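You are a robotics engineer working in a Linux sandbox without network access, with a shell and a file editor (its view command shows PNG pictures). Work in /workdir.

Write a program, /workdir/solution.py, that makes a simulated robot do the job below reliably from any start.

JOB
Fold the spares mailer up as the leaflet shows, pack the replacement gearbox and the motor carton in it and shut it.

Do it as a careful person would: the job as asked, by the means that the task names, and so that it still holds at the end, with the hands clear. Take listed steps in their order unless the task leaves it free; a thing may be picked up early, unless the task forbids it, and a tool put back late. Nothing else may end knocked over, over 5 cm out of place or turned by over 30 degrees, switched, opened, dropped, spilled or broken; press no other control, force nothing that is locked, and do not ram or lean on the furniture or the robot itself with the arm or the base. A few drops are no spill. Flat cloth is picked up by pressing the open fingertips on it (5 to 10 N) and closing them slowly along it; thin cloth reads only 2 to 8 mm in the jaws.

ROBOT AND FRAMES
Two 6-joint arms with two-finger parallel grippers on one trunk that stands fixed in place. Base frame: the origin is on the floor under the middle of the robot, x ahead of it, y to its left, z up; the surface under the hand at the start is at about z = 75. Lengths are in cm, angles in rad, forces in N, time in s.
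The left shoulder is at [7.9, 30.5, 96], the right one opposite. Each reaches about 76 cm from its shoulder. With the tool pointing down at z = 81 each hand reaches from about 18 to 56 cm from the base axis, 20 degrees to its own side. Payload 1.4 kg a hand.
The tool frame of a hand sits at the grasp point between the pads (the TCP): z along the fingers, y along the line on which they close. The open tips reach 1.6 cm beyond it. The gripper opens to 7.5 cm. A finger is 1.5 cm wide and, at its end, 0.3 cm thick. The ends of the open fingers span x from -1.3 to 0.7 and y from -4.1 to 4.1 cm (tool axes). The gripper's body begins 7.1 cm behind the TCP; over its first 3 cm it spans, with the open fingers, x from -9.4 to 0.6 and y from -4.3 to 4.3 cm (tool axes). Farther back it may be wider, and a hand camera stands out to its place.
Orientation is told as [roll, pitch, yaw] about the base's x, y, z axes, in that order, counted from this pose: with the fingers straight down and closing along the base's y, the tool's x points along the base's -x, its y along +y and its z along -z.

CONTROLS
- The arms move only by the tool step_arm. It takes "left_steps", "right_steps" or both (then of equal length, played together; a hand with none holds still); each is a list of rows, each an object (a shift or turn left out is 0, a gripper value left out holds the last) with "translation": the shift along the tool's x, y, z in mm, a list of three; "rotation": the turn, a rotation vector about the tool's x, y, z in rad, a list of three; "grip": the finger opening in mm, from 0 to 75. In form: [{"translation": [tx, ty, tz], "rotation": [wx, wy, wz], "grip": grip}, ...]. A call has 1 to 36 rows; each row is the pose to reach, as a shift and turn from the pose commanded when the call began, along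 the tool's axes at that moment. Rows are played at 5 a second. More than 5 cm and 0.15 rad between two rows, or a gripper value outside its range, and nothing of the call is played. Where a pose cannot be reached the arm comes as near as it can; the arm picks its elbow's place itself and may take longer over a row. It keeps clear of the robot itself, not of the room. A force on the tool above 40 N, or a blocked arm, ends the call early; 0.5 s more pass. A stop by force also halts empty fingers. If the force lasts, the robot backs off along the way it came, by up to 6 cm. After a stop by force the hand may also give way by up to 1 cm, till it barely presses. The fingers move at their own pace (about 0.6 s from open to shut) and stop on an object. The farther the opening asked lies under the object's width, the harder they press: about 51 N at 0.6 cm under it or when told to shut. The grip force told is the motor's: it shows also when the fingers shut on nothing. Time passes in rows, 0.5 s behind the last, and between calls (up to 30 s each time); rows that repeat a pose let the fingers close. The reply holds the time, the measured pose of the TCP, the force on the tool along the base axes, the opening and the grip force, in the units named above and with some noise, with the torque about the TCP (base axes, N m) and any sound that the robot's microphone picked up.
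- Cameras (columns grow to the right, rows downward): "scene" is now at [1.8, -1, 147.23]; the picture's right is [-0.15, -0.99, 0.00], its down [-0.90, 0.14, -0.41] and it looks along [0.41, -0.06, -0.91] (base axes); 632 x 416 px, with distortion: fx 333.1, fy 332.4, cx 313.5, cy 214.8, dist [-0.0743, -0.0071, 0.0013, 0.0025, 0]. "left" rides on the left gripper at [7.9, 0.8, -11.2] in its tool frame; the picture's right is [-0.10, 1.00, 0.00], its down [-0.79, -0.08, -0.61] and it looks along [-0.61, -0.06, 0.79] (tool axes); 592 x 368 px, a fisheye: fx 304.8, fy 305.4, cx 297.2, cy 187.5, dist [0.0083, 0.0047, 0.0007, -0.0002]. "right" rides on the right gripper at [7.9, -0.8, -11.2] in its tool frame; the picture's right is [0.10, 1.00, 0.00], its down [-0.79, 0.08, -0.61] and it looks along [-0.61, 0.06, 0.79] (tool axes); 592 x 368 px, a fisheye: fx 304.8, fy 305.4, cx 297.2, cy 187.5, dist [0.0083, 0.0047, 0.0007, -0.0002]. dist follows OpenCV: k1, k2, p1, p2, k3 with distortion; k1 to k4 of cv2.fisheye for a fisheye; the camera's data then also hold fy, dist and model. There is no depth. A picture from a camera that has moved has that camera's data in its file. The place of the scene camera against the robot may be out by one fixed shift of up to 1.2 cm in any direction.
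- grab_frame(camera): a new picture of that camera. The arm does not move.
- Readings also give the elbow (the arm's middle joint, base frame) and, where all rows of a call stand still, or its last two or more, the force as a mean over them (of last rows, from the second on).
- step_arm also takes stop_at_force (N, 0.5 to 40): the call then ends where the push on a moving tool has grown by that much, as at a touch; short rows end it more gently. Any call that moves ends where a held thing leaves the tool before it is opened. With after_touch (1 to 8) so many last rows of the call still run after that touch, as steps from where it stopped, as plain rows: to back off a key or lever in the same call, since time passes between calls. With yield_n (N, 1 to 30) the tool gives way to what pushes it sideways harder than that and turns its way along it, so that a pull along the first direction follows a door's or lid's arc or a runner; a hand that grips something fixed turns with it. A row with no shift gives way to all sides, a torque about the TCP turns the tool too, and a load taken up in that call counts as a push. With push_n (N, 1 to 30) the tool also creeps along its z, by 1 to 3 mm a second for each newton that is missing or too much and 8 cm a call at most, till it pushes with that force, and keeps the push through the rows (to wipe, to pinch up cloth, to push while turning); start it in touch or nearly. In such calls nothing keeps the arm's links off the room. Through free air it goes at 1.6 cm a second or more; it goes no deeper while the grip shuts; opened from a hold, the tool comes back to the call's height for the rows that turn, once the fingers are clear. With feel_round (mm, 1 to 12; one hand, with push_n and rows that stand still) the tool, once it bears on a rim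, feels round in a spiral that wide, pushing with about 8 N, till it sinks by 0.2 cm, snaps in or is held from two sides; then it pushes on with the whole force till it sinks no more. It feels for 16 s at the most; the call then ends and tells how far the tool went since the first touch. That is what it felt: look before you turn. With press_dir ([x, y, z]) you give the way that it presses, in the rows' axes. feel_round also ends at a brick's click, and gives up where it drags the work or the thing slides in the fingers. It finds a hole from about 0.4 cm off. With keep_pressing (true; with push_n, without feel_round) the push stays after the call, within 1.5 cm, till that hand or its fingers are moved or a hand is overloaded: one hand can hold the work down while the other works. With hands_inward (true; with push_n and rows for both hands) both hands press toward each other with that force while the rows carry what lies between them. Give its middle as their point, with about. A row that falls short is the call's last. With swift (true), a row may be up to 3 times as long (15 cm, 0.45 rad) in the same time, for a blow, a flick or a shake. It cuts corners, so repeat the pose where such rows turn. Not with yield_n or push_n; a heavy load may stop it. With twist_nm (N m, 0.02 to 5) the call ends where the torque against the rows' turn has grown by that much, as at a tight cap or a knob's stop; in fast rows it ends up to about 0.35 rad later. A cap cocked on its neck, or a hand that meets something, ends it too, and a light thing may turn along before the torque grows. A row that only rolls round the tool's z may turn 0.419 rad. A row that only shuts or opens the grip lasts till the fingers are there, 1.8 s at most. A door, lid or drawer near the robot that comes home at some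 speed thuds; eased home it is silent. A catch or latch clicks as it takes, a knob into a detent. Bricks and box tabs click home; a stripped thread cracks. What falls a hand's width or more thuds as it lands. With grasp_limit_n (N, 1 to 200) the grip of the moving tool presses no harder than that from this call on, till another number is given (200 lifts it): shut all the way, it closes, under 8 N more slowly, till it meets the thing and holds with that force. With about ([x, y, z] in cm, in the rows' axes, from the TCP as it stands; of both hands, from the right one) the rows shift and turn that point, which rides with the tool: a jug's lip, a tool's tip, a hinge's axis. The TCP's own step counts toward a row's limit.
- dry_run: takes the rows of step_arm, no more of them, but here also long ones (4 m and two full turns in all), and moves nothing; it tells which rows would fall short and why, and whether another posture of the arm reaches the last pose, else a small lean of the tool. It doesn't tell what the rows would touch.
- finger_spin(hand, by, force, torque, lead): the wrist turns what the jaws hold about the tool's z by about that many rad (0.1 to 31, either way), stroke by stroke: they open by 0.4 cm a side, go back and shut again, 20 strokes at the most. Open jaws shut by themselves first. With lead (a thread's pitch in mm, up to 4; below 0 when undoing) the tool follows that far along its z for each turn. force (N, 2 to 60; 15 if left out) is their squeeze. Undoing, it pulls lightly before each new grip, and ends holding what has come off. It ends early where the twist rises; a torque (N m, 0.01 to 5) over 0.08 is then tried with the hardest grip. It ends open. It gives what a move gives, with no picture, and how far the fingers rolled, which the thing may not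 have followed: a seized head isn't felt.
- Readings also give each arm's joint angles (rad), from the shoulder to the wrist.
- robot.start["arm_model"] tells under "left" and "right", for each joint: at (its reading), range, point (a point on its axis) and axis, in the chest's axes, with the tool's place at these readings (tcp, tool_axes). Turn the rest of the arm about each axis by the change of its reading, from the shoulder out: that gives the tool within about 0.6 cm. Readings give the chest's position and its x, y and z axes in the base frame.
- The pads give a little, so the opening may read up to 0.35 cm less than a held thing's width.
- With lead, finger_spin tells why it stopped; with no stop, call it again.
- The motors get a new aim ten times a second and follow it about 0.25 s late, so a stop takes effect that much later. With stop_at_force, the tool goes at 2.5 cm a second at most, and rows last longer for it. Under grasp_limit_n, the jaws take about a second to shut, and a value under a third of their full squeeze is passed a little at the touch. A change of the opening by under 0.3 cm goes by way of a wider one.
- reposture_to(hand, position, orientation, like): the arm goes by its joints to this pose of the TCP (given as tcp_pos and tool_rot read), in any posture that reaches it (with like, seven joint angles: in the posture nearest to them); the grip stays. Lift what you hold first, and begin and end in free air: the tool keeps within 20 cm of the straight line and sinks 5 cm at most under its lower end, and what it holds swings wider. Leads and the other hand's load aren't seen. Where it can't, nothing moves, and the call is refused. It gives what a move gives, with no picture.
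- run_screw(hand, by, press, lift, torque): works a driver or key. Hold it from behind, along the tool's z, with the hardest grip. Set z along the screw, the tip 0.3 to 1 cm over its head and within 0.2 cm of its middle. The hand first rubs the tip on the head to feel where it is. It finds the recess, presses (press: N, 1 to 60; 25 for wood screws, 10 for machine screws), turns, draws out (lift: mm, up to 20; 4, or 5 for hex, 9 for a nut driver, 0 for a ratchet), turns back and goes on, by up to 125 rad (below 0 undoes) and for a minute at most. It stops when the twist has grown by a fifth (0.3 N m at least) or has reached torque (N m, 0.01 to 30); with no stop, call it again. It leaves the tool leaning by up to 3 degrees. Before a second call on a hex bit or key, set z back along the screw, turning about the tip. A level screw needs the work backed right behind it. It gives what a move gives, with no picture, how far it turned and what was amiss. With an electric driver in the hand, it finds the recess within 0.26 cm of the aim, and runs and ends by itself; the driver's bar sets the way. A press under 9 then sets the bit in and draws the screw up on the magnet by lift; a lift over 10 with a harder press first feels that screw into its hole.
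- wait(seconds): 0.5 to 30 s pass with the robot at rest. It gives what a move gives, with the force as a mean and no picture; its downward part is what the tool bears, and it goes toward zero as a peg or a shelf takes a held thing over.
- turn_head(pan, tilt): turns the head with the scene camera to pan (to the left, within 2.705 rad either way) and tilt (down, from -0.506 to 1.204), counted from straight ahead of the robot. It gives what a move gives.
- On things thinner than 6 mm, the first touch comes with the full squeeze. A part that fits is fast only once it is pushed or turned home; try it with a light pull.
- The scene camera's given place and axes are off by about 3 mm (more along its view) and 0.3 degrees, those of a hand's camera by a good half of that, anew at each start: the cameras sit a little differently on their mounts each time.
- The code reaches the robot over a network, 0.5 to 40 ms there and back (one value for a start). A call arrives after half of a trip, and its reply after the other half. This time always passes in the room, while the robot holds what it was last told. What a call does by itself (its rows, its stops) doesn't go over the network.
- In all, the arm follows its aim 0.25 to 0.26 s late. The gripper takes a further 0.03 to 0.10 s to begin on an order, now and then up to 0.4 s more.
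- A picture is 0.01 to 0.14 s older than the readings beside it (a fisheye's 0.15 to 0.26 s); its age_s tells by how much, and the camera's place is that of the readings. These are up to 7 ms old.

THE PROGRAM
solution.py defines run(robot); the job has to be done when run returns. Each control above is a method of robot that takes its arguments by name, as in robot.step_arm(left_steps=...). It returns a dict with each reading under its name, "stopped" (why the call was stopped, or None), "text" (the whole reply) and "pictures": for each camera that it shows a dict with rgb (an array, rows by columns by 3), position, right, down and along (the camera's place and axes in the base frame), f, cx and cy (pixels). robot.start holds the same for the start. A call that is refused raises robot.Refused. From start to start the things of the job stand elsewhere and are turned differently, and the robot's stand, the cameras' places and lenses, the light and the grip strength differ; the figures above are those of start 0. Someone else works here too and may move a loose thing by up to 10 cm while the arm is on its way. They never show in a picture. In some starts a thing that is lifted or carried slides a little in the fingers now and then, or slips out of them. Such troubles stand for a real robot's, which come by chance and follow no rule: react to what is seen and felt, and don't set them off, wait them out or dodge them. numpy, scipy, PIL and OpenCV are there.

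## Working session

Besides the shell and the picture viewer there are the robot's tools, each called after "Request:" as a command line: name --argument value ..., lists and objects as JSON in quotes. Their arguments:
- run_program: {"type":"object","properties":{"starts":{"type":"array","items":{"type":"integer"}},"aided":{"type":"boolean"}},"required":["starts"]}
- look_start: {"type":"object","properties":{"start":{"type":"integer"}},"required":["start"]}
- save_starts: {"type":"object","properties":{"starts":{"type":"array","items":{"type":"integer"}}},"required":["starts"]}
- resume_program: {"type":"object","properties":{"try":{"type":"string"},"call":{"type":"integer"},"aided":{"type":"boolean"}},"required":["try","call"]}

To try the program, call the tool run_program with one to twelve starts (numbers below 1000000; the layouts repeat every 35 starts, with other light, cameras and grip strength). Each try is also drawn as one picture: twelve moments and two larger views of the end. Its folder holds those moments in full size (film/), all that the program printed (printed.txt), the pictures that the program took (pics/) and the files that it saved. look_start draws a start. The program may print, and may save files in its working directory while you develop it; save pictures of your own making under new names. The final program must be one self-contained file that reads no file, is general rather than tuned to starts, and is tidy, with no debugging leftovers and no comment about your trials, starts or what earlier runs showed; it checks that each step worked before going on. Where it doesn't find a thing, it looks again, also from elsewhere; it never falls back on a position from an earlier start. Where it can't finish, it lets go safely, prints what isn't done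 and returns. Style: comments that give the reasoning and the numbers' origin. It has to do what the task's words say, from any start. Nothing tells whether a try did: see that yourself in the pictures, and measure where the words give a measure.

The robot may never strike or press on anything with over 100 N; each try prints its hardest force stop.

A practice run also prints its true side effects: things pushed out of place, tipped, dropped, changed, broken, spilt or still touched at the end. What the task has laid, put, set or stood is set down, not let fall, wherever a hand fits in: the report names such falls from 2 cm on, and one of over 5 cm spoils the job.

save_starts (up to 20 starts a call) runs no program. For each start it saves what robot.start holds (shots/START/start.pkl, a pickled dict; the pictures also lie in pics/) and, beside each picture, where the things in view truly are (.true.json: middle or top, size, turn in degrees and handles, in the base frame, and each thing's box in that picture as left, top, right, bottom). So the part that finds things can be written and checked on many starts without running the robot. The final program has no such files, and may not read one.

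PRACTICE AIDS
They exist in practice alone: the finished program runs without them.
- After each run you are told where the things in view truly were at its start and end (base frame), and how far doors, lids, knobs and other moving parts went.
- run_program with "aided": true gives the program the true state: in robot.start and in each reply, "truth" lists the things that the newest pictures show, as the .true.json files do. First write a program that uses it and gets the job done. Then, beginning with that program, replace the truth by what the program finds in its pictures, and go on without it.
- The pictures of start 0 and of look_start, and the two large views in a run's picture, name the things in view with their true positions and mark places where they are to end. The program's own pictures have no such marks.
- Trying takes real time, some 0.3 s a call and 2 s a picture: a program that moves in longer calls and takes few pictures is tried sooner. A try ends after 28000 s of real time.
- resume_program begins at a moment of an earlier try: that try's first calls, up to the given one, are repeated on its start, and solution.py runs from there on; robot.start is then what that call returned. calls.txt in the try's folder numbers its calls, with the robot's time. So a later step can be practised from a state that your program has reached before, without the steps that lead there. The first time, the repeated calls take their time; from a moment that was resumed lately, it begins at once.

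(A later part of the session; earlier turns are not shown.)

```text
truly, parts that move: spares mailer front wall turns from 90 (shut) to 0 (open) degrees: 0 at the start, 0 to 145.8 on the way, 89.1 at the end; spares mailer left front ear turns from 90 (shut) to 0 (open) degrees: -0 at the start, -20.9 to 158.8 on the way, 89.3 at the end; spares mailer right front ear turns from 90 (shut) to 0 (open) degrees: -0 at the start, -20.9 to 146.4 on the way, 89.4 at the end; spares mailer left outer wall turns from 90 (shut) to 0 (open) degrees: -0 at the start, -0 to 90.6 on the way, 89.6 at the end; spares mailer left wall top turns from 90 (shut) to 0 (open) degrees: -0 at the start, -0 to 90.4 on the way, 80.8 at the end; spares mailer left inner wall turns from 90 (shut) to 0 (open) degrees: -0 at the start, -0 to 111.3 on the way, 98.4 at the end; spares mailer right outer wall turns from 90 (shut) to 0 (open) degrees: -0 at the start, -0.6 to 90.5 on the way, 89.6 at the end; spares mailer back wall turns from 90 (shut) to 0 (open) degrees: -0 at the start, -0.2 to 143.3 on the way, 91.3 at the end

start 22: the program ran to its end; ended at 578 s after 319 calls; force stops 1, the hardest at 40 N; side effects: none; picture: runs/053_start22/film.png
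truly, at the start (base frame, cm): spares mailer middle [50.5, 13.9, 75.1], turned 140.0 degrees; replacement gearbox middle [41.8, 47.2, 76.0], turned -78.0 degrees; spares mailer inside top [50.3, 13.6, 75.3], turned 140.0 degrees; motor carton middle [44.6, -25.8, 76.0], turned 116.0 degrees; spares mailer right inner wall middle [36.5, 25.6, 75.1], turned to -0.0 degrees (shut 90.0, open 0.0); spares mailer right wall top middle [38.9, 23.5, 75.1], turned to -0.0 degrees (shut 90.0, open 0.0); spares mailer right outer wall middle [41.5, 21.4, 75.1], turned to -0.0 degrees (shut 90.0, open 0.0); spares mailer right front ear middle [47.2, 26.3, 75.1], turned to -0.0 degrees (shut 90.0, open 0.0); spares mailer right back ear middle [37.7, 14.9, 75.1], turned to 0.0 degrees (shut 90.0, open 0.0); spares mailer right lid wing middle [33.4, 8.6, 75.1], turned to 0.0 degrees (shut 90.0, open 0.0); spares mailer front wall middle [55.4, 19.7, 75.1], turned to 0.0 degrees (shut 90.0, open 0.0); spares mailer back wall middle [45.7, 8.0, 75.1], turned to -0.0 degrees (shut 90.0, open 0.0); spares mailer lid middle [40.9, 2.3, 75.1], turned to -0.0 degrees (shut 90.0, open 0.0); spares mailer left front ear middle [63.4, 12.9, 75.1], turned to -0.0 degrees (shut 90.0, open 0.0); spares mailer tuck flap middle [36.4, -3.1, 75.1], turned to -0.0 degrees (shut 90.0, open 0.0); spares mailer left outer wall middle [59.6, 6.3, 75.1], turned to -0.0 degrees (shut 90.0, open 0.0)
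truly, at the end (base frame, cm): spares mailer middle [41.5, 3.3, 75.1], turned -179.0 degrees; replacement gearbox middle [42.4, 5.4, 76.3], turned -6.0 degrees; spares mailer inside top [41.5, 2.9, 75.3], turned -179.0 degrees; spares mailer front wall middle [41.4, 7.9, 78.1], turned to 91.2 degrees (shut 90.0, open 0.0); spares mailer right wall top middle [33.0, 3.1, 81.1], turned to 79.9 degrees (shut 90.0, open 0.0)
truly, parts that move: spares mailer right inner wall turns from 90 (shut) to 0 (open) degrees: -0 at the start, -0 to 108.4 on the way, 99.3 at the end; spares mailer right wall top turns from 90 (shut) to 0 (open) degrees: -0 at the start, -0 to 94.1 on the way, 79.9 at the end; spares mailer right outer wall turns from 90 (shut) to 0 (open) degrees: -0 at the start, -0 to 90.5 on the way, 89.6 at the end; spares mailer right front ear turns from 90 (shut) to 0 (open) degrees: -0 at the start, -17.8 to 153.5 on the way, 89.3 at the end; spares mailer right back ear turns from 90 (shut) to 0 (open) degrees: 0 at the start, -14.2 to 158.2 on the way, 89.4 at the end; spares mailer right lid wing turns from 90 (shut) to 0 (open) degrees: 0 at the start, 0 to 162.4 on the way, 96.4 at the end; spares mailer front wall turns from 90 (shut) to 0 (open) degrees: 0 at the start, 0 to 144.5 on the way, 91.2 at the end; spares mailer back wall turns from 90 (shut) to 0 (open) degrees: -0 at the start, -0.2 to 143 on the way, 89.4 at the end

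start 26: the program ran to its end; ended at 215 s after 144 calls; force stops 0; side effects: spares box front is still touched; picture: runs/053_start26/film.png
truly, at the start (base frame, cm): spares mailer middle [39.5, -11.5, 75.1], turned 55.0 degrees; replacement gearbox middle [32.6, 22.1, 76.0], turned 137.0 degrees; spares mailer inside top [39.2, -11.2, 75.3], turned 55.0 degrees; motor carton middle [34.7, -42.1, 76.0], turned 3.0 degrees; spares mailer lid middle [27.2, -2.8, 75.1], turned to -0.0 degrees (shut 90.0, open 0.0); spares mailer tuck flap middle [21.4, 1.2, 75.1], turned to -0.0 degrees (shut 90.0, open 0.0); spares mailer right lid wing middle [32.9, 5.2, 75.1], turned to 0.0 degrees (shut 90.0, open 0.0); spares mailer back wall middle [33.3, -7.1, 75.1], turned to -0.0 degrees (shut 90.0, open 0.0); spares mailer right back ear middle [39.5, 1.4, 75.1], turned to 0.0 degrees (shut 90.0, open 0.0); spares mailer left lid wing middle [21.6, -10.9, 75.1], turned to 0.0 degrees (shut 90.0, open 0.0); spares mailer left inner wall middle [29.1, -26.5, 75.1], turned to -0.0 degrees (shut 90.0, open 0.0); spares mailer left wall top middle [30.9, -23.8, 75.1], turned to -0.0 degrees (shut 90.0, open 0.0); spares mailer left back ear middle [27.4, -15.8, 75.1], turned to 0.0 degrees (shut 90.0, open 0.0); spares mailer left outer wall middle [32.8, -21.1, 75.1], turned to -0.0 degrees (shut 90.0, open 0.0); spares mailer left front ear middle [39.6, -24.3, 75.1], turned to -0.0 degrees (shut 90.0, open 0.0); spares mailer right outer wall middle [46.3, -1.8, 75.1], turned to -0.0 degrees (shut 90.0, open 0.0)
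truly, at the end (base frame, cm): spares mailer middle [42.5, 4.2, 79.8], turned -19.0 degrees; replacement gearbox middle [33.9, 42.9, 76.0], turned 179.0 degrees; spares mailer inside top [42.6, 4.4, 79.4], turned -19.0 degrees; motor carton middle [34.7, -42.1, 76.0], turned 3.0 degrees; spares mailer tuck flap middle [48.3, 21.1, 75.2], turned to 0.5 degrees (shut 90.0, open 0.0); spares mailer lid middle [46.0, 14.5, 75.2], turned to 0.2 degrees (shut 90.0, open 0.0); spares mailer left outer wall middle [31.3, 8.1, 79.8], turned to 0.1 degrees (shut 90.0, open 0.0); spares mailer left lid wing middle [36.7, 17.6, 75.2], turned to 0.1 degrees (shut 90.0, open 0.0); spares mailer left back ear middle [33.6, 10.7, 75.2], turned to 0.2 degrees (shut 90.0, open 0.0); spares mailer left wall top middle [28.2, 9.2, 79.8], turned to 0.0 degrees (shut 90.0, open 0.0); spares mailer back wall middle [43.6, 7.4, 75.1], turned to 84.8 degrees (shut 90.0, open 0.0); spares mailer left front ear middle [33.3, 9.7, 85.4], turned to -9.0 degrees (shut 90.0, open 0.0); spares mailer front wall middle [43.3, 6.5, 85.1], turned to 80.7 degrees (shut 90.0, open 0.0); spares mailer left inner wall middle [25.2, 10.2, 79.8], turned to 0.0 degrees (shut 90.0, open 0.0); spares mailer right lid wing middle [55.3, 11.2, 75.2], turned to 0.1 degrees (shut 90.0, open 0.0); spares mailer right back ear middle [53.5, 3.8, 75.2], turned to 0.2 degrees (shut 90.0, open 0.0)
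truly, parts that move: spares mailer lid turns from 90 (shut) to 0 (open) degrees: -0 at the start, -5.6 to 36.4 on the way, 0.2 at the end; spares mailer tuck flap turns from 90 (shut) to 0 (open) degrees: -0 at the start, -1.2 to 7 on the way, 0.5 at the end; spares mailer right lid wing turns from 90 (shut) to 0 (open) degrees: 0 at the start, 0 to 0.3 on the way, 0.1 at the end; spares mailer back wall turns from 90 (shut) to 0 (open) degrees: -0 at the start, -0.1 to 141.4 on the way, 84.8 at the end; spares mailer right back ear turns from 90 (shut) to 0 (open) degrees: 0 at the start, -10.8 to 0.5 on the way, 0.2 at the end; spares mailer left lid wing turns from 90 (shut) to 0 (open) degrees: 0 at the start, 0 to 0.2 on the way, 0.1 at the end; spares mailer left inner wall turns from 90 (shut) to 0 (open) degrees: -0 at the start, -0 to -0 on the way, 0 at the end; spares mailer left wall top turns from 90 (shut) to 0 (open) degrees: -0 at the start, -0 to -0 on the way, 0 at the end

start 27: the program ran to its end; ended at 557 s after 310 calls; force stops 0; side effects: none; picture: runs/053_start27/film.png
truly, at the start (base frame, cm): spares mailer middle [30.5, -19.9, 75.1], turned -174.0 degrees; replacement gearbox middle [33.0, 9.0, 76.0], turned 102.0 degrees; spares mailer inside top [30.5, -20.3, 75.3], turned -174.0 degrees; motor carton middle [41.9, -48.2, 76.0], turned -166.0 degrees; spares mailer front wall middle [29.7, -12.4, 75.1], turned to 0.0 degrees (shut 90.0, open 0.0); spares mailer right front ear middle [19.3, -13.6, 75.1], turned to -0.0 degrees (shut 90.0, open 0.0); spares mailer left front ear middle [40.1, -11.4, 75.1], turned to -0.0 degrees (shut 90.0, open 0.0); spares mailer right lid wing middle [22.3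, -35.9, 75.1], turned to 0.0 degrees (shut 90.0, open 0.0); spares mailer tuck flap middle [32.8, -41.9, 75.1], turned to -0.0 degrees (shut 90.0, open 0.0); spares mailer right outer wall middle [18.8, -21.2, 75.1], turned to -0.0 degrees (shut 90.0, open 0.0); spares mailer left outer wall middle [42.2, -18.7, 75.1], turned to -0.0 degrees (shut 90.0, open 0.0); spares mailer right wall top middle [15.5, -21.5, 75.1], turned to -0.0 degrees (shut 90.0, open 0.0); spares mailer lid middle [32.1, -34.9, 75.1], turned to -0.0 degrees (shut 90.0, open 0.0); spares mailer right back ear middle [20.8, -28.4, 75.1], turned to 0.0 degrees (shut 90.0, open 0.0); spares mailer left wall top middle [45.5, -18.3, 75.1], turned to -0.0 degrees (shut 90.0, open 0.0); spares mailer back wall middle [31.3, -27.5, 75.1], turned to -0.0 degrees (shut 90.0, open 0.0)
truly, at the end (base frame, cm): spares mailer middle [41.0, 1.6, 75.1], turned 177.0 degrees; replacement gearbox middle [42.1, 3.4, 76.3], turned -9.0 degrees; spares mailer inside top [41.0, 1.2, 75.3], turned 177.0 degrees; clipboard middle [35.5, 66.0, 75.9], turned -84.0 degrees
truly, parts that move: spares mailer front wall turns from 90 (shut) to 0 (open) degrees: 0 at the start, 0 to 143.8 on the way, 91.2 at the end; spares mailer right front ear turns from 90 (shut) to 0 (open) degrees: -0 at the start, -16 to 148.1 on the way, 89.4 at the end; spares mailer left front ear turns from 90 (shut) to 0 (open) degrees: -0 at the start, -16 to 145.2 on the way, 89.3 at the end; spares mailer right lid wing turns from 90 (shut) to 0 (open) degrees: 0 at the start, 0 to 160.7 on the way, 95.3 at the end; spares mailer tuck flap turns from 90 (shut) to 0 (open) degrees: -0 at the start, -1.8 to 116.3 on the way, 85.8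 at the end; spares mailer right outer wall turns from 90 (shut) to 0 (open) degrees: -0 at the start, -0 to 90.5 on the way, 89.5 at the end; spares mailer left outer wall turns from 90 (shut) to 0 (open) degrees: -0 at the start, -0 to 90.4 on the way, 89.6 at the end; spares mailer right wall top turns from 90 (shut) to 0 (open) degrees: -0 at the start, -0 to 90.3 on the way, 78 at the end

start 7: the program ran to its end; ended at 592 s after 350 calls; force stops 1, the hardest at 40 N; side effects: none; picture: runs/053_start7/film.png
truly, at the start (base frame, cm): spares mailer middle [42.1, -0.5, 75.1], turned -25.0 degrees; replacement gearbox middle [33.1, 49.5, 76.0], turned 170.0 degrees; spares mailer inside top [42.3, -0.1, 75.3], turned -25.0 degrees; motor carton middle [32.4, -18.2, 76.0], turned 41.0 degrees; spares mailer left front ear middle [29.5, -2.8, 75.1], turned to -0.0 degrees (shut 90.0, open 0.0); spares mailer front wall middle [38.9, -7.3, 75.1], turned to 0.0 degrees (shut 90.0, open 0.0); spares mailer left outer wall middle [31.4, 4.5, 75.1], turned to -0.0 degrees (shut 90.0, open 0.0); spares mailer left wall top middle [28.4, 5.9, 75.1], turned to -0.0 degrees (shut 90.0, open 0.0); spares mailer left inner wall middle [25.6, 7.2, 75.1], turned to -0.0 degrees (shut 90.0, open 0.0); spares mailer right front ear middle [48.5, -11.7, 75.1], turned to -0.0 degrees (shut 90.0, open 0.0); spares mailer left back ear middle [35.7, 10.7, 75.1], turned to 0.0 degrees (shut 90.0, open 0.0); spares mailer back wall middle [45.3, 6.4, 75.1], turned to -0.0 degrees (shut 90.0, open 0.0); spares mailer right outer wall middle [52.8, -5.5, 75.1], turned to -0.0 degrees (shut 90.0, open 0.0); spares mailer right wall top middle [55.8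, -6.8, 75.1], turned to -0.0 degrees (shut 90.0, open 0.0); spares mailer right back ear middle [54.8, 1.8, 75.1], turned to 0.0 degrees (shut 90.0, open 0.0); spares mailer left lid wing middle [39.5, 17.3, 75.1], turned to 0.0 degrees (shut 90.0, open 0.0)
truly, at the end (base frame, cm): replacement gearbox middle [43.3, 5.8, 76.3], turned -6.0 degrees; spares mailer inside top [41.9, 3.2, 75.3], turned -179.0 degrees; motor carton middle [42.4, 1.5, 76.3], turned -7.0 degrees; spares mailer tuck flap middle [41.8, 7.8, 80.9], turned to 103.8 degrees (shut 90.0, open 0.0); spares mailer front wall middle [41.8, 8.2, 78.1], turned to 91.3 degrees (shut 90.0, open 0.0); spares mailer right wall top middle [33.4, 3.4, 81.1], turned to 79.6 degrees (shut 90.0, open 0.0); spares mailer right lid wing middle [34.3, 3.8, 80.2], turned to 94.0 degrees (shut 90.0, open 0.0); spares mailer right outer wall middle [33.0, 3.4, 78.1], turned to 89.6 degrees (shut 90.0, open 0.0); spares mailer right inner wall middle [33.7, 3.4, 78.3], turned to 99.5 degrees (shut 90.0, open 0.0); spares mailer lid middle [41.9, 3.4, 82.3], turned to 73.0 degrees (shut 90.0, open 0.0)
truly, parts that move: spares mailer left front ear turns from 90 (shut) to 0 (open) degrees: -0 at the start, -24.6 to 154.1 on the way, 89.4 at the end; spares mailer front wall turns from 90 (shut) to 0 (open) degrees: 0 at the start, 0 to 147 on the way, 91.3 at the end; spares mailer left outer wall turns from 90 (shut) to 0 (open) degrees: -0 at the start, -0 to 90.5 on the way, 89.6 at the end; spares mailer left wall top turns from 90 (shut) to 0 (open) degrees: -0 at the start, -0 to 92.5 on the way, 81.3 at the end; spares mailer left inner wall turns from 90 (shut) to 0 (open) degrees: -0 at the start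, -0 to 107.9 on the way, 97.9 at the end; spares mailer right front ear turns from 90 (shut) to 0 (open) degrees: -0 at the start, -24.6 to 149.2 on the way, 89.4 at the end; spares mailer left back ear turns from 90 (shut) to 0 (open) degrees: 0 at the start, -17.2 to 136.4 on the way, 89.4 at the end; spares mailer back wall turns from 90 (shut) to 0 (open) degrees: -0 at the start, -0.2 to 143.9 on the way, 91.3 at the end

start 33: the program ran to its end; ended at 499 s after 311 calls; force stops 1, the hardest at 40 N; side effects: none; picture: runs/053_start33/film.png
truly, at the start (base frame, cm): spares mailer middle [40.7, 4.6, 75.1], turned -82.0 degrees; replacement gearbox middle [45.7, 29.4, 76.0], turned -69.0 degrees; spares mailer inside top [41.1, 4.7, 75.3], turned -82.0 degrees; motor carton middle [29.8, -10.0, 76.0], turned -40.0 degrees; spares mailer right front ear middle [34.7, -6.8, 75.1], turned to -0.0 degrees (shut 90.0, open 0.0); spares mailer left wall top middle [38.7, 19.6, 75.1], turned to -0.0 degrees (shut 90.0, open 0.0); spares mailer left inner wall middle [38.3, 22.7, 75.1], turned to -0.0 degrees (shut 90.0, open 0.0); spares mailer left front ear middle [31.9, 14.0, 75.1], turned to -0.0 degrees (shut 90.0, open 0.0); spares mailer left outer wall middle [39.1, 16.3, 75.1], turned to -0.0 degrees (shut 90.0, open 0.0); spares mailer right outer wall middle [42.3, -7.1, 75.1], turned to -0.0 degrees (shut 90.0, open 0.0); spares mailer right wall top middle [42.7, -10.3, 75.1], turned to -0.0 degrees (shut 90.0, open 0.0); spares mailer right inner wall middle [43.2, -13.5, 75.1], turned to -0.0 degrees (shut 90.0, open 0.0); spares mailer left back ear middle [46.7, 16.0, 75.1], turned to 0.0 degrees (shut 90.0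, open 0.0); spares mailer front wall middle [33.2, 3.6, 75.1], turned to 0.0 degrees (shut 90.0, open 0.0); spares mailer right back ear middle [49.5, -4.8, 75.1], turned to 0.0 degrees (shut 90.0, open 0.0); spares mailer back wall middle [48.3, 5.6, 75.1], turned to -0.0 degrees (shut 90.0, open 0.0)
truly, at the end (base frame, cm): spares mailer middle [41.8, -1.2, 75.1], turned -89.0 degrees; replacement gearbox middle [40.2, -1.5, 76.3], turned -90.0 degrees; spares mailer inside top [42.2, -1.2, 75.3], turned -89.0 degrees; motor carton middle [49.8, -21.7, 76.0], turned 0.0 degrees; spares mailer right wall top middle [41.9, -9.8, 81.1], turned to 86.7 degrees (shut 90.0, open 0.0); spares mailer right front ear middle [39.1, -9.8, 78.1], turned to 89.3 degrees (shut 90.0, open 0.0); spares mailer left wall top middle [41.7, 7.3, 81.1], turned to 80.0 degrees (shut 90.0, open 0.0); spares mailer right outer wall middle [41.9, -10.1, 78.1], turned to 89.4 degrees (shut 90.0, open 0.0); spares mailer right lid wing middle [46.2, -8.9, 85.8], turned to 90.0 degrees (shut 90.0, open 0.0); spares mailer left outer wall middle [41.7, 7.6, 78.1], turned to 89.6 degrees (shut 90.0, open 0.0); spares mailer right inner wall middle [41.9, -9.4, 78.2], turned to 92.6 degrees (shut 90.0, open 0.0); spares mailer left lid wing middle [46.1, 6.4, 85.8], turned to 92.7 degrees (shut 90.0, open 0.0); spares mailer left inner wall middle [41.7, 6.9, 78.3], turned to 99.2 degrees (shut 90.0, open 0.0); spares mailer left back ear middle [44.8, 7.3, 78.2], turned to 89.3 degrees (shut 90.0, open 0.0)
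truly, parts that move: spares mailer right front ear turns from 90 (shut) to 0 (open) degrees: -0 at the start, -18.2 to 159.1 on the way, 89.3 at the end; spares mailer left wall top turns from 90 (shut) to 0 (open) degrees: -0 at the start, -0 to 95.2 on the way, 80 at the end; spares mailer left inner wall turns from 90 (shut) to 0 (open) degrees: -0 at the start, -0 to 107.3 on the way, 99.2 at the end; spares mailer left front ear turns from 90 (shut) to 0 (open) degrees: -0 at the start, -18.2 to 153.4 on the way, 89.4 at the end; spares mailer left outer wall turns from 90 (shut) to 0 (open) degrees: -0 at the start, -0 to 90.5 on the way, 89.6 at the end; spares mailer right outer wall turns from 90 (shut) to 0 (open) degrees: -0 at the start, -0 to 90.6 on the way, 89.4 at the end; spares mailer right wall top turns from 90 (shut) to 0 (open) degrees: -0 at the start, -0 to 87 on the way, 86.7 at the end; spares mailer right inner wall turns from 90 (shut) to 0 (open) degrees: -0 at the start, -0 to 110.4 on the way, 92.6 at the end
```

```bash
cd /workdir && cat src/p2.py
```

```text
# ---------------------------------------------------------------------------------- the mailer

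CARD = 0.25                         # the card's thickness, as the jaws read it


def mirrored(half):
    return half + [(-x, y) for x, y in reversed(half)]


def cut_blank():
    """Each panel's parent, a point of its crease, the way it points from there, and its outline.

    Measured on hand camera pictures of the flat blank: x runs along the base, y toward the lid.
    """
    ear = np.array([(8.49, 4.95), (12.2, 5.05), (12.65, 5.4), (12.65, 8.7), (10.3, 10.22), (8.49, 10.3)])
    panels = {
        "base": (None, (0, 0), (1, 0), mirrored([(8.83, -4.65), (8.83, 4.65)])),
        "front wall": ("base", (0, -4.65), (0, -1),
                       mirrored([(8.49, -4.65), (8.49, -10.5), (1.1, -10.5), (0.5, -9.5)])),
        "back wall": ("base", (0, 4.65), (0, 1), mirrored([(8.49, 4.65), (8.49, 10.53)])),
        "lid": ("back wall", (0, 10.53), (0, 1), mirrored([(7.7, 10.53), (7.7, 19.5)])),
        "tuck flap": ("lid", (0, 19.5), (0, 1),
                      mirrored([(7.25, 19.5), (7.25, 22.65), (7.08, 23.5), (6.6, 24.2), (5.9, 24.68), (5.05, 24.85)]))}
    on_each_side = {
        "front ear": ("front wall", 8.49, ear * [1, -1]),
        "back ear": ("back wall", 8.49, ear),
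        "wing": ("lid", 7.7, [(7.7, 10.85), (8.7, 10.9), (10.2, 11.7), (11.5, 12.9), (12.65, 14.6),
                              (12.65, 17.1), (7.7, 18.9)]),
        "outer wall": ("base", 8.83, [(8.83, -4.75), (14.72, -4.75), (14.72, 4.75), (8.83, 4.75)]),
        "wall top": ("outer wall", 14.72, [(14.72, -4.4), (15.41, -4.37), (15.41, 4.37), (14.72, 4.4)]),
        "inner wall": ("wall top", 15.41, [(15.41, -4.37), (21.05, -4.1), (21.05, -1), (21.35, -0.9),
                                           (21.35, 0.9), (21.05, 1), (21.05, 4.1), (15.41, 4.37)])}
    for side in HANDS:              # left and right as the robot sees them when the front wall faces it
        s = -SIGN[side]
        for name, (parent, crease, outline) in on_each_side.items():
            parent = parent if parent in panels else f"{side} {parent}"
            panels[f"{side} {name}"] = (parent, (s * crease, 0), (s, 0), np.array(outline) * [s, 1])
    return {name: (parent, *(np.insert(np.array(v, float), 2, 0, -1) for v in rest))
            for name, (parent, *rest) in panels.items()}


PANELS = cut_blank()


def fold(place, angle):
    """Each panel's corners and normal, for a mailer at `place` (x, y, yaw) with its creases at `angle`."""
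    frames, panels = {None: (about_z(place[2]), np.array([place[0], place[1], TABLE + CARD / 2]))}, {}
    for name, (parent, point, way, outline) in PANELS.items():
        axes, origin = frames[parent]
        bent = axes @ turn(np.radians(angle.get(name, 0)) * np.array([way[1], -way[0], 0]))
        frames[name] = bent, origin + (axes - bent) @ point
        panels[name] = outline @ bent.T + frames[name][1], bent[:, 2]
    return panels


def rim_of_blank():
    """Points 4 mm apart on the flat blank's rim, and the rim's outward normals there."""
    outlines = [outline for *_, outline in PANELS.values()]

    def on_card(point):
        return any(cv2.pointPolygonTest(np.float32(o[:, :2]), tuple(point[:2]), True) > -0.3 for o in outlines)

    rim = []
    for outline in outlines:
        for a, b in zip(outline, np.roll(outline, 1, 0)):
            count, normal = int(np.linalg.norm(b - a) / 0.4), np.cross(unit(b - a), UP)
            points = [a + (b - a) * (k + 0.5) / count for k in range(count)]
            rim += [(point, n) for point in points for n in (normal, -normal) if not on_card(point + 0.8 * n)]
    return np.array(rim).transpose(1, 0, 2)


RIM, RIM_NORMALS = rim_of_blank()
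PARTS = {"gearbox": (11.4, 2.6, 2.1), "motor carton": (5.2, 2.8, 2.0)}      # length, width, height


def footprint(name, place):
    corners = np.array([(1, 1, 0), (1, -1, 0), (-1, -1, 0), (-1, 1, 0)]) * PARTS[name] / 2
    return corners @ about_z(place[2]).T + [place[0], place[1], TABLE]


# ------------------------------------------------------------------------------------- seeing

PER_CM = 4                          # pixels of the map, about what the head camera resolves
CORNER = np.array([-66.0, 0.0])     # y and x of the map's first pixel: y runs along rows, x down columns
MAP_X, MAP_Y = np.mgrid[CORNER[1]:96:1 / PER_CM, CORNER[0]:70:1 / PER_CM]


def on_map(points):
    return (np.asarray(points)[..., 1::-1] - CORNER) * PER_CM


def paint(polygons, shape=MAP_X.shape, fine=1):
    """How much of each pixel the polygons (in pixels) cover, drawn `fine` times finer."""
    canvas = np.zeros((shape[0] * fine, shape[1] * fine), np.uint8)
    for polygon in polygons:
        cv2.fillPoly(canvas, [np.int32(np.round(16 * ((polygon + 0.5) * fine - 0.5)))], 255, shift=4)
    return cv2.resize(canvas, shape[::-1], interpolation=cv2.INTER_AREA) / np.float32(255)


def blur(image, sigma):
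    return cv2.GaussianBlur(np.float32(image), (0, 0), sigma)


def distance_from(mask):
    """Each map pixel's distance in cm from the nearest pixel of the mask."""
    return cv2.distanceTransform(np.uint8(~mask), cv2.DIST_L2, 5) / PER_CM


def hue_of(rgb):
    return np.log((rgb[..., 0] + 4) / (rgb[..., 2] + 4))


def two_hues(pixels):
    """The hues of the grey table and of the brown card, from pixels that show both."""
    lit = hue_of(pixels[pixels[..., 0] > 0.55 * np.percentile(pixels[..., 0], 90)])
    table, card = np.percentile(lit, [20, 95])
    for _ in range(5):
        split = (table + card) / 2
        table, card = np.median(lit[lit <= split]), np.median(lit[lit >= split])
    return table, max(card, table + 0.2)


class Camera:
    """A picture and the place it was taken from."""

    def __init__(self, picture):
        self.rgb, self.position = np.float32(picture["rgb"]), np.array(picture["position"], float)
        self.axes = turn(turn_of(np.column_stack([picture[axis] for axis in ("right", "down", "along")])))
        self.lens = picture

    def pixels(self, points, shift=np.zeros(6)):
        """Where points appear when the camera is moved and turned by `shift`."""
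        x, y, z = np.moveaxis((points - self.position - shift[:3]) @ turn(shift[3:]) @ self.axes, -1, 0)
        k = self.lens["dist"]
        if self.lens["model"] == "fisheye":
            radius = np.hypot(x, y) + 1e-9
            angle = np.arctan2(radius, z)
            gain = angle * np.polyval([*k[::-1], 1], np.minimum(angle, 1.5) ** 2) / radius
            u, v = x * gain, y * gain
        else:
            x, y = x / np.maximum(z, 1e-3), y / np.maximum(z, 1e-3)
            r2 = np.minimum(x * x + y * y, 2.0)
            gain = np.polyval([k[4], k[1], k[0], 1], r2)
            u = x * gain + 2 * k[2] * x * y + k[3] * (r2 + 2 * x * x)
            v = y * gain + 2 * k[3] * x * y + k[2] * (r2 + 2 * y * y)
        return np.stack([u * self.lens["f"] + self.lens["cx"], v * self.lens["fy"] + self.lens["cy"]], -1)

    def overhead(self, height=0.0):
        """The picture as a map of the plane at `height` over the table."""
        pixels = self.pixels(np.stack([MAP_X, MAP_Y, np.full_like(MAP_X, TABLE + height)], -1))
        return cv2.remap(self.rgb, np.float32(pixels), None, cv2.INTER_LINEAR)

    def cast(self, points, height=0.0):
        """Where points show on that map."""
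        rays = points - self.position
        return on_map(self.position + rays * (TABLE + height - self.position[2]) / np.minimum(rays[..., 2:], -5))


class Calibration:
    """How each hand's true pose differs from its readings, learnt from its camera's views of the blank.

    The difference is taken as a sum of small causes, each scaled to its usual size: zero errors
    of the joints, the mounts of the gripper and of the shoulder, and sag under the links' weight.
    """
    CAUSES = 21

    def __init__(self):
        self.mean = {hand: np.zeros(self.CAUSES) for hand in HANDS}
        self.spread = {hand: np.eye(self.CAUSES) for hand in HANDS}

    @staticmethod
    def effects(hand, q, point=None):
        """How each cause shifts (cm) and turns (rad) a point of the hand, the fingertips if none is given."""
        tip, axes, places, spins = forward(hand, q)
        point = tip if point is None else point

        def turning(about, through):
            return np.radians(np.vstack([np.cross(about, point - through).T, about.T]))

        # The links' weights (N) and middles, and from them the torque (N m) on each joint.
        weights = np.array([14.4, 9.6, 4.6, 3.9, 6.9])
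        middles = np.vstack([(places[1:5] + places[2:6]) / 2, tip + axes @ [-4.4, 0, -10.3]])
        load = [weights[j - 1:] @ np.cross(UP, middles[j - 1:] - places[j]) @ spins[j] / 100 for j in range(1, 5)]
        joints, still = turning(spins, places), np.zeros((3, 3))
        return np.hstack([1.5 * joints, 0.15 * np.vstack([axes, still]), 0.3 * turning(axes.T, tip),
                          np.vstack([np.eye(3), still]), turning(np.eye(3)[:2], places[0]),
                          joints[:, 1:5] * (np.array(load) - [7, 5, 0.5, 0]) * [0.1, 0.1, 0.5, 0.5]])

    def __call__(self, hand, q):
        return self.effects(hand, q) @ self.mean[hand]

    def correct(self, hand, q, camera):
        shift = self.effects(hand, q, camera.position) @ self.mean[hand]
        camera.position, camera.axes = camera.position + shift[:3], turn(shift[3:]) @ camera.axes

    def learn(self, hand, q, camera, place, scatter):
        """Take in one view of the flat blank at `place`; tells whether its rim was found."""
        effects, spread = self.effects(hand, q, camera.position), self.spread[hand]
        self.correct(hand, q, camera)
        # What the causes leave unexplained in a single view: about 1 mm and 0.2 degrees.
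        doubt = effects @ spread @ effects.T + (scatter * np.diag([0.08] * 3 + [0.0035] * 3)) ** 2
        shift, noise, found = self.fit_rim(camera, place, 4 * doubt)
        surprise = shift @ np.linalg.solve(doubt + noise, shift)
        note(f'#rim {hand} {found} surprise {surprise:.0f} {np.round(shift * [1, 1, 1, 57, 57, 57], 2).tolist()}', 0)
        if found < 70 or surprise > 60:
            return False
        gain = spread @ effects.T @ np.linalg.inv(doubt + noise)
        self.mean[hand] = self.mean[hand] + gain @ shift
        self.spread[hand] = spread - gain @ effects @ spread
        return True

    @staticmethod
    def fit_rim(camera, place, doubt):
        """The camera's shift that lays the rim on the card's edges, its covariance, and how many points fit."""
        rgb = blur(camera.rgb, 0.8)
        light = rgb.sum(-1) / np.percentile(rgb.sum(-1), 90)
        hues = two_hues(rgb)
        brown = (hue_of(rgb) - hues[0]) / (hues[1] - hues[0])
        card = np.float32(brown * light / np.median(light[brown > min(0.6, np.percentile(brown, 99))]))
        square = np.ones((9, 9), np.uint8)
        fingers = cv2.dilate(cv2.erode(np.uint8(light < 0.42), square), square, iterations=2)
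        points = RIM @ about_z(place[2]).T + [place[0], place[1], TABLE + CARD]
        outward = RIM_NORMALS @ about_z(place[2]).T
        shift, prior = np.zeros(6), np.linalg.inv(doubt)
        for reach in (60, 45, 30, 20, 12, 8, 5, 4, 4):      # pixels; 6 degrees are 32 of them
            seen = camera.pixels(points, shift)
            normal = unit(camera.pixels(points + 0.05 * np.cross(UP, outward), shift) - seen) @ [[0, 1], [-1, 0]]
            steps = np.arange(-reach - 1.5, reach + 1.6, 0.5)
            line = np.float32(seen[:, None] + steps[:, None] * normal[:, None])
            value = cv2.remap(card, line, None, cv2.INTER_LINEAR)
            hidden = cv2.remap(fingers, line, None, cv2.INTER_NEAREST, borderValue=1) > 0
            drop = np.where(hidden[:, :-6] | hidden[:, 6:], 0, value[:, :-6] - value[:, 6:]).clip(1e-3)
            steps = steps[3:-3]
            nearest = steps[(drop.clip(0, 0.8) * (1 - 0.4 * abs(steps) / reach)).argmax(1)]
            drop *= abs(steps - nearest[:, None]) <= 3
            edge = seen + normal * ((drop ** 4) @ steps / (drop ** 4).sum(1))[:, None]
            clear, scatter = drop.max(1) > 0.3, max(0.7, reach / 5)
            for _ in range(3):
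                misses = np.array([((camera.pixels(points, shift + 1e-4 * step) - edge) * normal).sum(1)
                                   for step in np.eye(7, 6, -1)])
                slopes = (misses[1:] - misses[0]) / 1e-4
                weight = clear / (scatter ** 2 + misses[0] ** 2) / 4        # neighbours err alike
                knowledge = slopes * weight @ slopes.T + prior
                shift = shift - np.linalg.solve(knowledge, slopes * weight @ misses[0] + prior @ shift)
        return shift, np.linalg.inv(knowledge), np.sum(clear & (abs(misses[0]) < 1))


class Eyes:
    """Follows the mailer with the head camera: its `place` and each crease's `angle` in degrees."""

    def __init__(self, arms):
        self.arms, self.place, self.angle = arms, None, dict.fromkeys(PANELS, 0.0)
        self.pan = self.contrast = None
        self.rise = 0.0                                 # how much higher the camera is than it says
        self.backdrop = np.zeros(MAP_X.shape, bool)     # other brown things, such as the leaflet's drawings

    def grab(self, camera):
        return Camera(self.arms.robot.grab_frame(camera=camera)["pictures"][camera])

    def from_hand(self, hand):
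        camera = self.grab(hand)
        self.arms.error.correct(hand, self.arms.joints(hand), camera)
        return camera

    def snap(self, pan=0):
        if pan != self.pan:
            self.arms.reply, self.pan = self.arms.robot.turn_head(pan=pan, tilt=1.06), pan
        self.camera = self.grab("scene")
        self.camera.position[2] += self.rise
        self.develop()

    def develop(self):
        """Sort the map's pixels into card, not card, and those that tell nothing."""
        self.rgb = blur(self.camera.overhead(), 0.6)
        middle = (abs(MAP_X - 42) < 18) & (abs(MAP_Y) < 35)
        self.light = self.rgb[..., 1] / np.percentile(self.rgb[middle, 1], 80)
        hue, (table, card) = hue_of(self.rgb), two_hues(self.rgb[middle])
        self.contrast = self.contrast or card - table       # learnt once, while the blank is flat and well lit
        brown = (hue - np.median(hue[middle & (self.light > 0.6) & (hue < table + self.contrast / 2)])) / self.contrast
        self.card = np.clip(1.6 * brown - 0.3, 0, 1)
        self.hidden = self.robot_mask() | (MAP_X < PLATE[0] + 2)
        covered = self.hidden | (distance_from((self.light < 0.3) & (brown < 0.4)) < 0.6)
        _, patch, sizes, _ = cv2.connectedComponentsWithStats(np.uint8(~covered & (self.card < 0.5)))
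        covered |= sizes[patch, cv2.CC_STAT_AREA] < 25 * PER_CM ** 2         # such as the carton in the box
        self.telling = np.where(self.card > 0.5, ~self.backdrop & (MAP_X > PLATE[0]), ~covered)

    def robot_mask(self):
        """The map's pixels that the arms may hide, from hulls a little wider than their parts."""
        cube = np.array(list(np.ndindex(2, 2, 2))) * 2 - 1
        ball = np.vstack([unit(cube), np.eye(3), -np.eye(3)])
        parts = []
        for hand in HANDS:
            tip, _, places, spins = forward(hand, self.arms.joints(hand))
            pose = self.arms.pose(hand)
            jaw = pose.grip / 2

            def on_tool(*points):
                return [pose.tip + pose.axes @ (np.array([x, s * y, z]) - TIP) for x, y, z in points for s in (1, -1)]

            joints = places + pose.tip - tip
            parts += [(joints[1:3], 8), (joints[2:4], 7), (joints[3:5], 5.5), ([joints[4] + 7 * SIGN[hand] * spins[4]], 6),
                      (on_tool(WRIST_IN_TOOL, (-4.4, 0, -10)), 5),
                      (on_tool((0.7, jaw, 1.3), (-0.4, jaw, 1.3), (0.7, jaw + 2.3, -6), (-7.5, jaw + 2.3, -5.2)), 1),
                      (on_tool((0.6, 4.9, -7), (-9.4, 4.9, -7), (0.6, 4.9, -10), (-9.4, 4.9, -10)), 1.2),
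                      (on_tool((0, 0.5, -9.5), (8.3, 0.8, -12)), 2), (on_tool((8.3, 0.8, -12)), 3.2)]
        return paint([cv2.convexHull(np.float32(self.camera.cast(np.vstack([p + radius * ball for p in points]))))
                      for points, radius in parts]) > 0

    def outline(self, place, angle):
        """Both faces of every panel as polygons on the map."""
        return [self.camera.cast(corners + face * normal) for corners, normal in fold(place, angle).values()
                for face in (-CARD / 2, CARD / 2)]

    def fit(self, place, angle, leeway, start=None):
        """Lay the mailer's outline on the card pixels; gives the cost, the place and the angles.

        The creases in `leeway` may differ from `angle` by about so many degrees, and begin at `start`.
        """
        names = list(leeway)
        reach = np.vstack(self.outline(place, angle) + self.outline(place, self.angle))
        low = np.int32(np.clip(reach.min(0) - 6 * PER_CM, 0, np.array(MAP_X.shape[::-1]) - 2))
        high = np.int32(np.maximum(reach.max(0) + 6 * PER_CM, low + 2))
        window = np.s_[low[1]:high[1], low[0]:high[0]]
        card, telling = self.card[window], self.telling[window]

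        def miss(values, sigma):
            polygons = self.outline(values[:3], {**angle, **dict(zip(names, values[3:]))})
            return blur((paint([p - low for p in polygons], card.shape, 3) - card) * telling, sigma).ravel()

        expected = np.array([*place, *(angle[name] for name in names)], float)
        values = np.array([*place, *((start or angle)[name] for name in names)], float)
        prior = (PER_CM / np.array([6, 6, 0.5, *leeway.values()])) ** 2
        nudges = np.array([0.12, 0.12, 0.01] + [1.5] * len(names))
        for sigma in (5, 5, 5, 5, 2.5, 2.5, 2.5, 1, 1, 1):
            now = miss(values, sigma)
            nudges = -nudges                                # one-sided slopes err less when they alternate
            slopes = np.array([miss(values + step, sigma) - now for step in np.diag(nudges)]) / nudges[:, None]
            step = np.linalg.solve(slopes @ slopes.T + np.diag(prior), slopes @ now + prior * (values - expected))
            values = values - np.clip(step, -15 * abs(nudges), 15 * abs(nudges))
        cost = np.sum(miss(values, 1) ** 2) + prior @ (values - expected) ** 2
        return cost / PER_CM ** 2, values[:3], {**angle, **dict(zip(names, values[3:]))}

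    def search(self, near, angle):
        """The likeliest places of the mailer on the whole table, one for each sixth of a turn."""
        evidence = np.float32((2 * self.card - 1) * self.telling)
        evidence[(MAP_X > 78) | (abs(MAP_Y) > 52)] = -0.5           # beyond the table's free part
        evidence, found = np.pad(evidence, 60), []
        for yaw in np.radians(np.arange(0, 360, 6)):
            polygons = self.outline([*near[:2], yaw], angle)
            low, high = np.vstack(polygons).min(0), np.vstack(polygons).max(0)
            shape = paint([p - low + 8 for p in polygons], tuple(np.int32(high - low)[::-1] + 16))
            _, score, _, at = cv2.minMaxLoc(cv2.matchTemplate(evidence, 2 * shape - (blur(shape, 3) > 0.02), cv2.TM_CCORR))
            found.append((score, *(near[:2] + (at - low - 52)[::-1] / PER_CM), yaw))
        return [np.array(best[1:]) for best in sorted((max(found[k:k + 10]) for k in range(0, 60, 10)), reverse=True)]

    def find_blank(self):
        """Find the flat blank, and from its size on the map the head camera's true height."""
        self.snap()
        cost, self.place, _ = min((self.fit(place, self.angle, {}) for place in self.search([40, 0], self.angle)[:2]),
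                                  key=lambda fit: fit[0])
        told, rises, costs = self.camera.position[2] - self.rise, (-2, -1, 0, 1, 2), []
        for rise in rises:
            self.camera.position[2] = told + rise
            self.develop()
            costs.append(self.fit(self.place, self.angle, {})[0])
        curve = np.polyfit(rises, costs, 2)
        self.rise = np.clip(-curve[1] / (2 * max(curve[0], 1e-3)), -1.8, 1.8)
        self.camera.position[2] = told + self.rise
        self.develop()
        cost, self.place, _ = self.fit(self.place, self.angle, {})
        blank = distance_from(paint(self.outline(self.place, self.angle)) > 0)
        self.backdrop = distance_from((self.card > 0.5) & (blank > 1.5)) < 0.6
        return cost

    def look(self, hoped=None):
        """Follow the mailer; `hoped` holds the angles that the creases just worked on should have."""
        self.snap()
        hoped = hoped or {}
        leeway = {name: 15 if name in hoped else 5 for name in PANELS if name in hoped or abs(self.angle[name]) > 0}
        guesses = [{**self.angle, **hoped}] + [self.angle] * bool(hoped)
        fits = [self.fit(self.place, angle, leeway) for angle in guesses]
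        if min(fit[0] for fit in fits) > 30:        # it may have been moved
            fits += [self.fit(place, guesses[0], leeway) for place in self.search(self.place, guesses[0])[:2]]
        self.cost, place, self.angle = min(fits, key=lambda fit: fit[0])
        self.place = np.array([place[0], place[1], self.place[2] + wrap(place[2] - self.place[2])])

    def find_part(self, name, camera=None, near=None):
        """Where a part lies (x, y, yaw), or None: in the head's last picture, or `near` a place in a hand's."""
        length, width, height = PARTS[name]
        dark = name == "gearbox"        # it is black all over; the carton is white with a blue band at one end
        rgb = (camera or self.camera).overhead(height / 2 if dark else height)
        if near is None:
            region = (MAP_X < 72) & (abs(MAP_Y) < 62) & ~self.hidden
        else:
            region = np.hypot(MAP_X - near[0], MAP_Y - near[1]) < 12
        light = rgb / (np.percentile(rgb[region], 85, axis=0) + 1)
        if dark:
            light = cv2.morphologyEx(light, cv2.MORPH_OPEN, np.ones((5, 5)))         # wipes out its glints
            wide = cv2.morphologyEx(light, cv2.MORPH_CLOSE, np.ones((19, 19)))      # keeps only wider dark things
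            light = np.clip(1 + light - wide, 0.45, 1)
            region &= blur(light[..., 1], 2) < 0.65
        else:
            region &= distance_from(blur(light[..., 2] - 1.25 * light[..., 0], 1) > 0.1) < 2.8
            region &= blur(light[..., 1], 3) > 0.65
        half = int(length / 2 + 2) * PER_CM
        yaws = np.radians(np.arange(0, 180 if dark else 360, 3))[:, None, None]
        x, y = np.mgrid[-half:half + 1, -half:half + 1] / PER_CM
        along, across = x * np.cos(yaws) + y * np.sin(yaws), y * np.cos(yaws) - x * np.sin(yaws)
        outside = np.maximum(abs(along) - length / 2, abs(across) - width / 2)
        shapes = -1.0 * (outside < 0.3) if dark else (outside < 0) * np.where(along < 0.75 - length / 2, -2, 1)
        # The correlation of the red channel with each turned shape, over the shape and a margin round it.
        masks = np.float32(outside < 1.4).reshape(len(yaws), -1)
        shapes = np.array([blur(shape, 1).ravel() for shape in shapes])
        shapes = unit(masks * (shapes - ((shapes * masks).sum(1) / masks.sum(1))[:, None]))
        patches = np.lib.stride_tricks.sliding_window_view(np.pad(np.float32(light[..., 0]), half), x.shape)
        patches = patches[region].reshape(-1, x.size)
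        scores = patches @ shapes.T / np.sqrt(patches ** 2 @ masks.T - (patches @ masks.T) ** 2 / masks.sum(1) + 0.1)
        note(f'#{name} score {scores.max(initial=0):.2f} of {len(scores)}', 0)
        if scores.max(initial=0) < (0.7 if dark else 0.54):
            return None
        pixel, yaw = np.unravel_index(scores.argmax(), scores.shape)
        return np.array([MAP_X[region][pixel], MAP_Y[region][pixel], yaws.flat[yaw]])

    def free_table(self, parts):
        """The map's pixels where the table holds nothing but the blank and the parts at the given places."""
        plain = (abs(self.light - blur(self.light, 4)) < 0.07) & (self.light > 0.5) & (self.card < 0.5)
        edge = MAP_X[(plain[:, abs(MAP_Y[0]) < 36].mean(1) > 0.25).argmax(), 0]
        ours = self.outline(self.place, self.angle) + [on_map(footprint(*part)) for part in parts.items()]
        free = (plain | (distance_from(paint(ours) > 0) < 2.5)) & (MAP_X >= edge)
        # Narrow gaps are cut off: through them the table's colour runs on into the leaflet's.
        patches = cv2.connectedComponents(np.uint8(distance_from(~free) > 2))[1]
        column, row = np.int32(on_map(self.place))
        return distance_from(patches == patches[row, column]) < 2
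```

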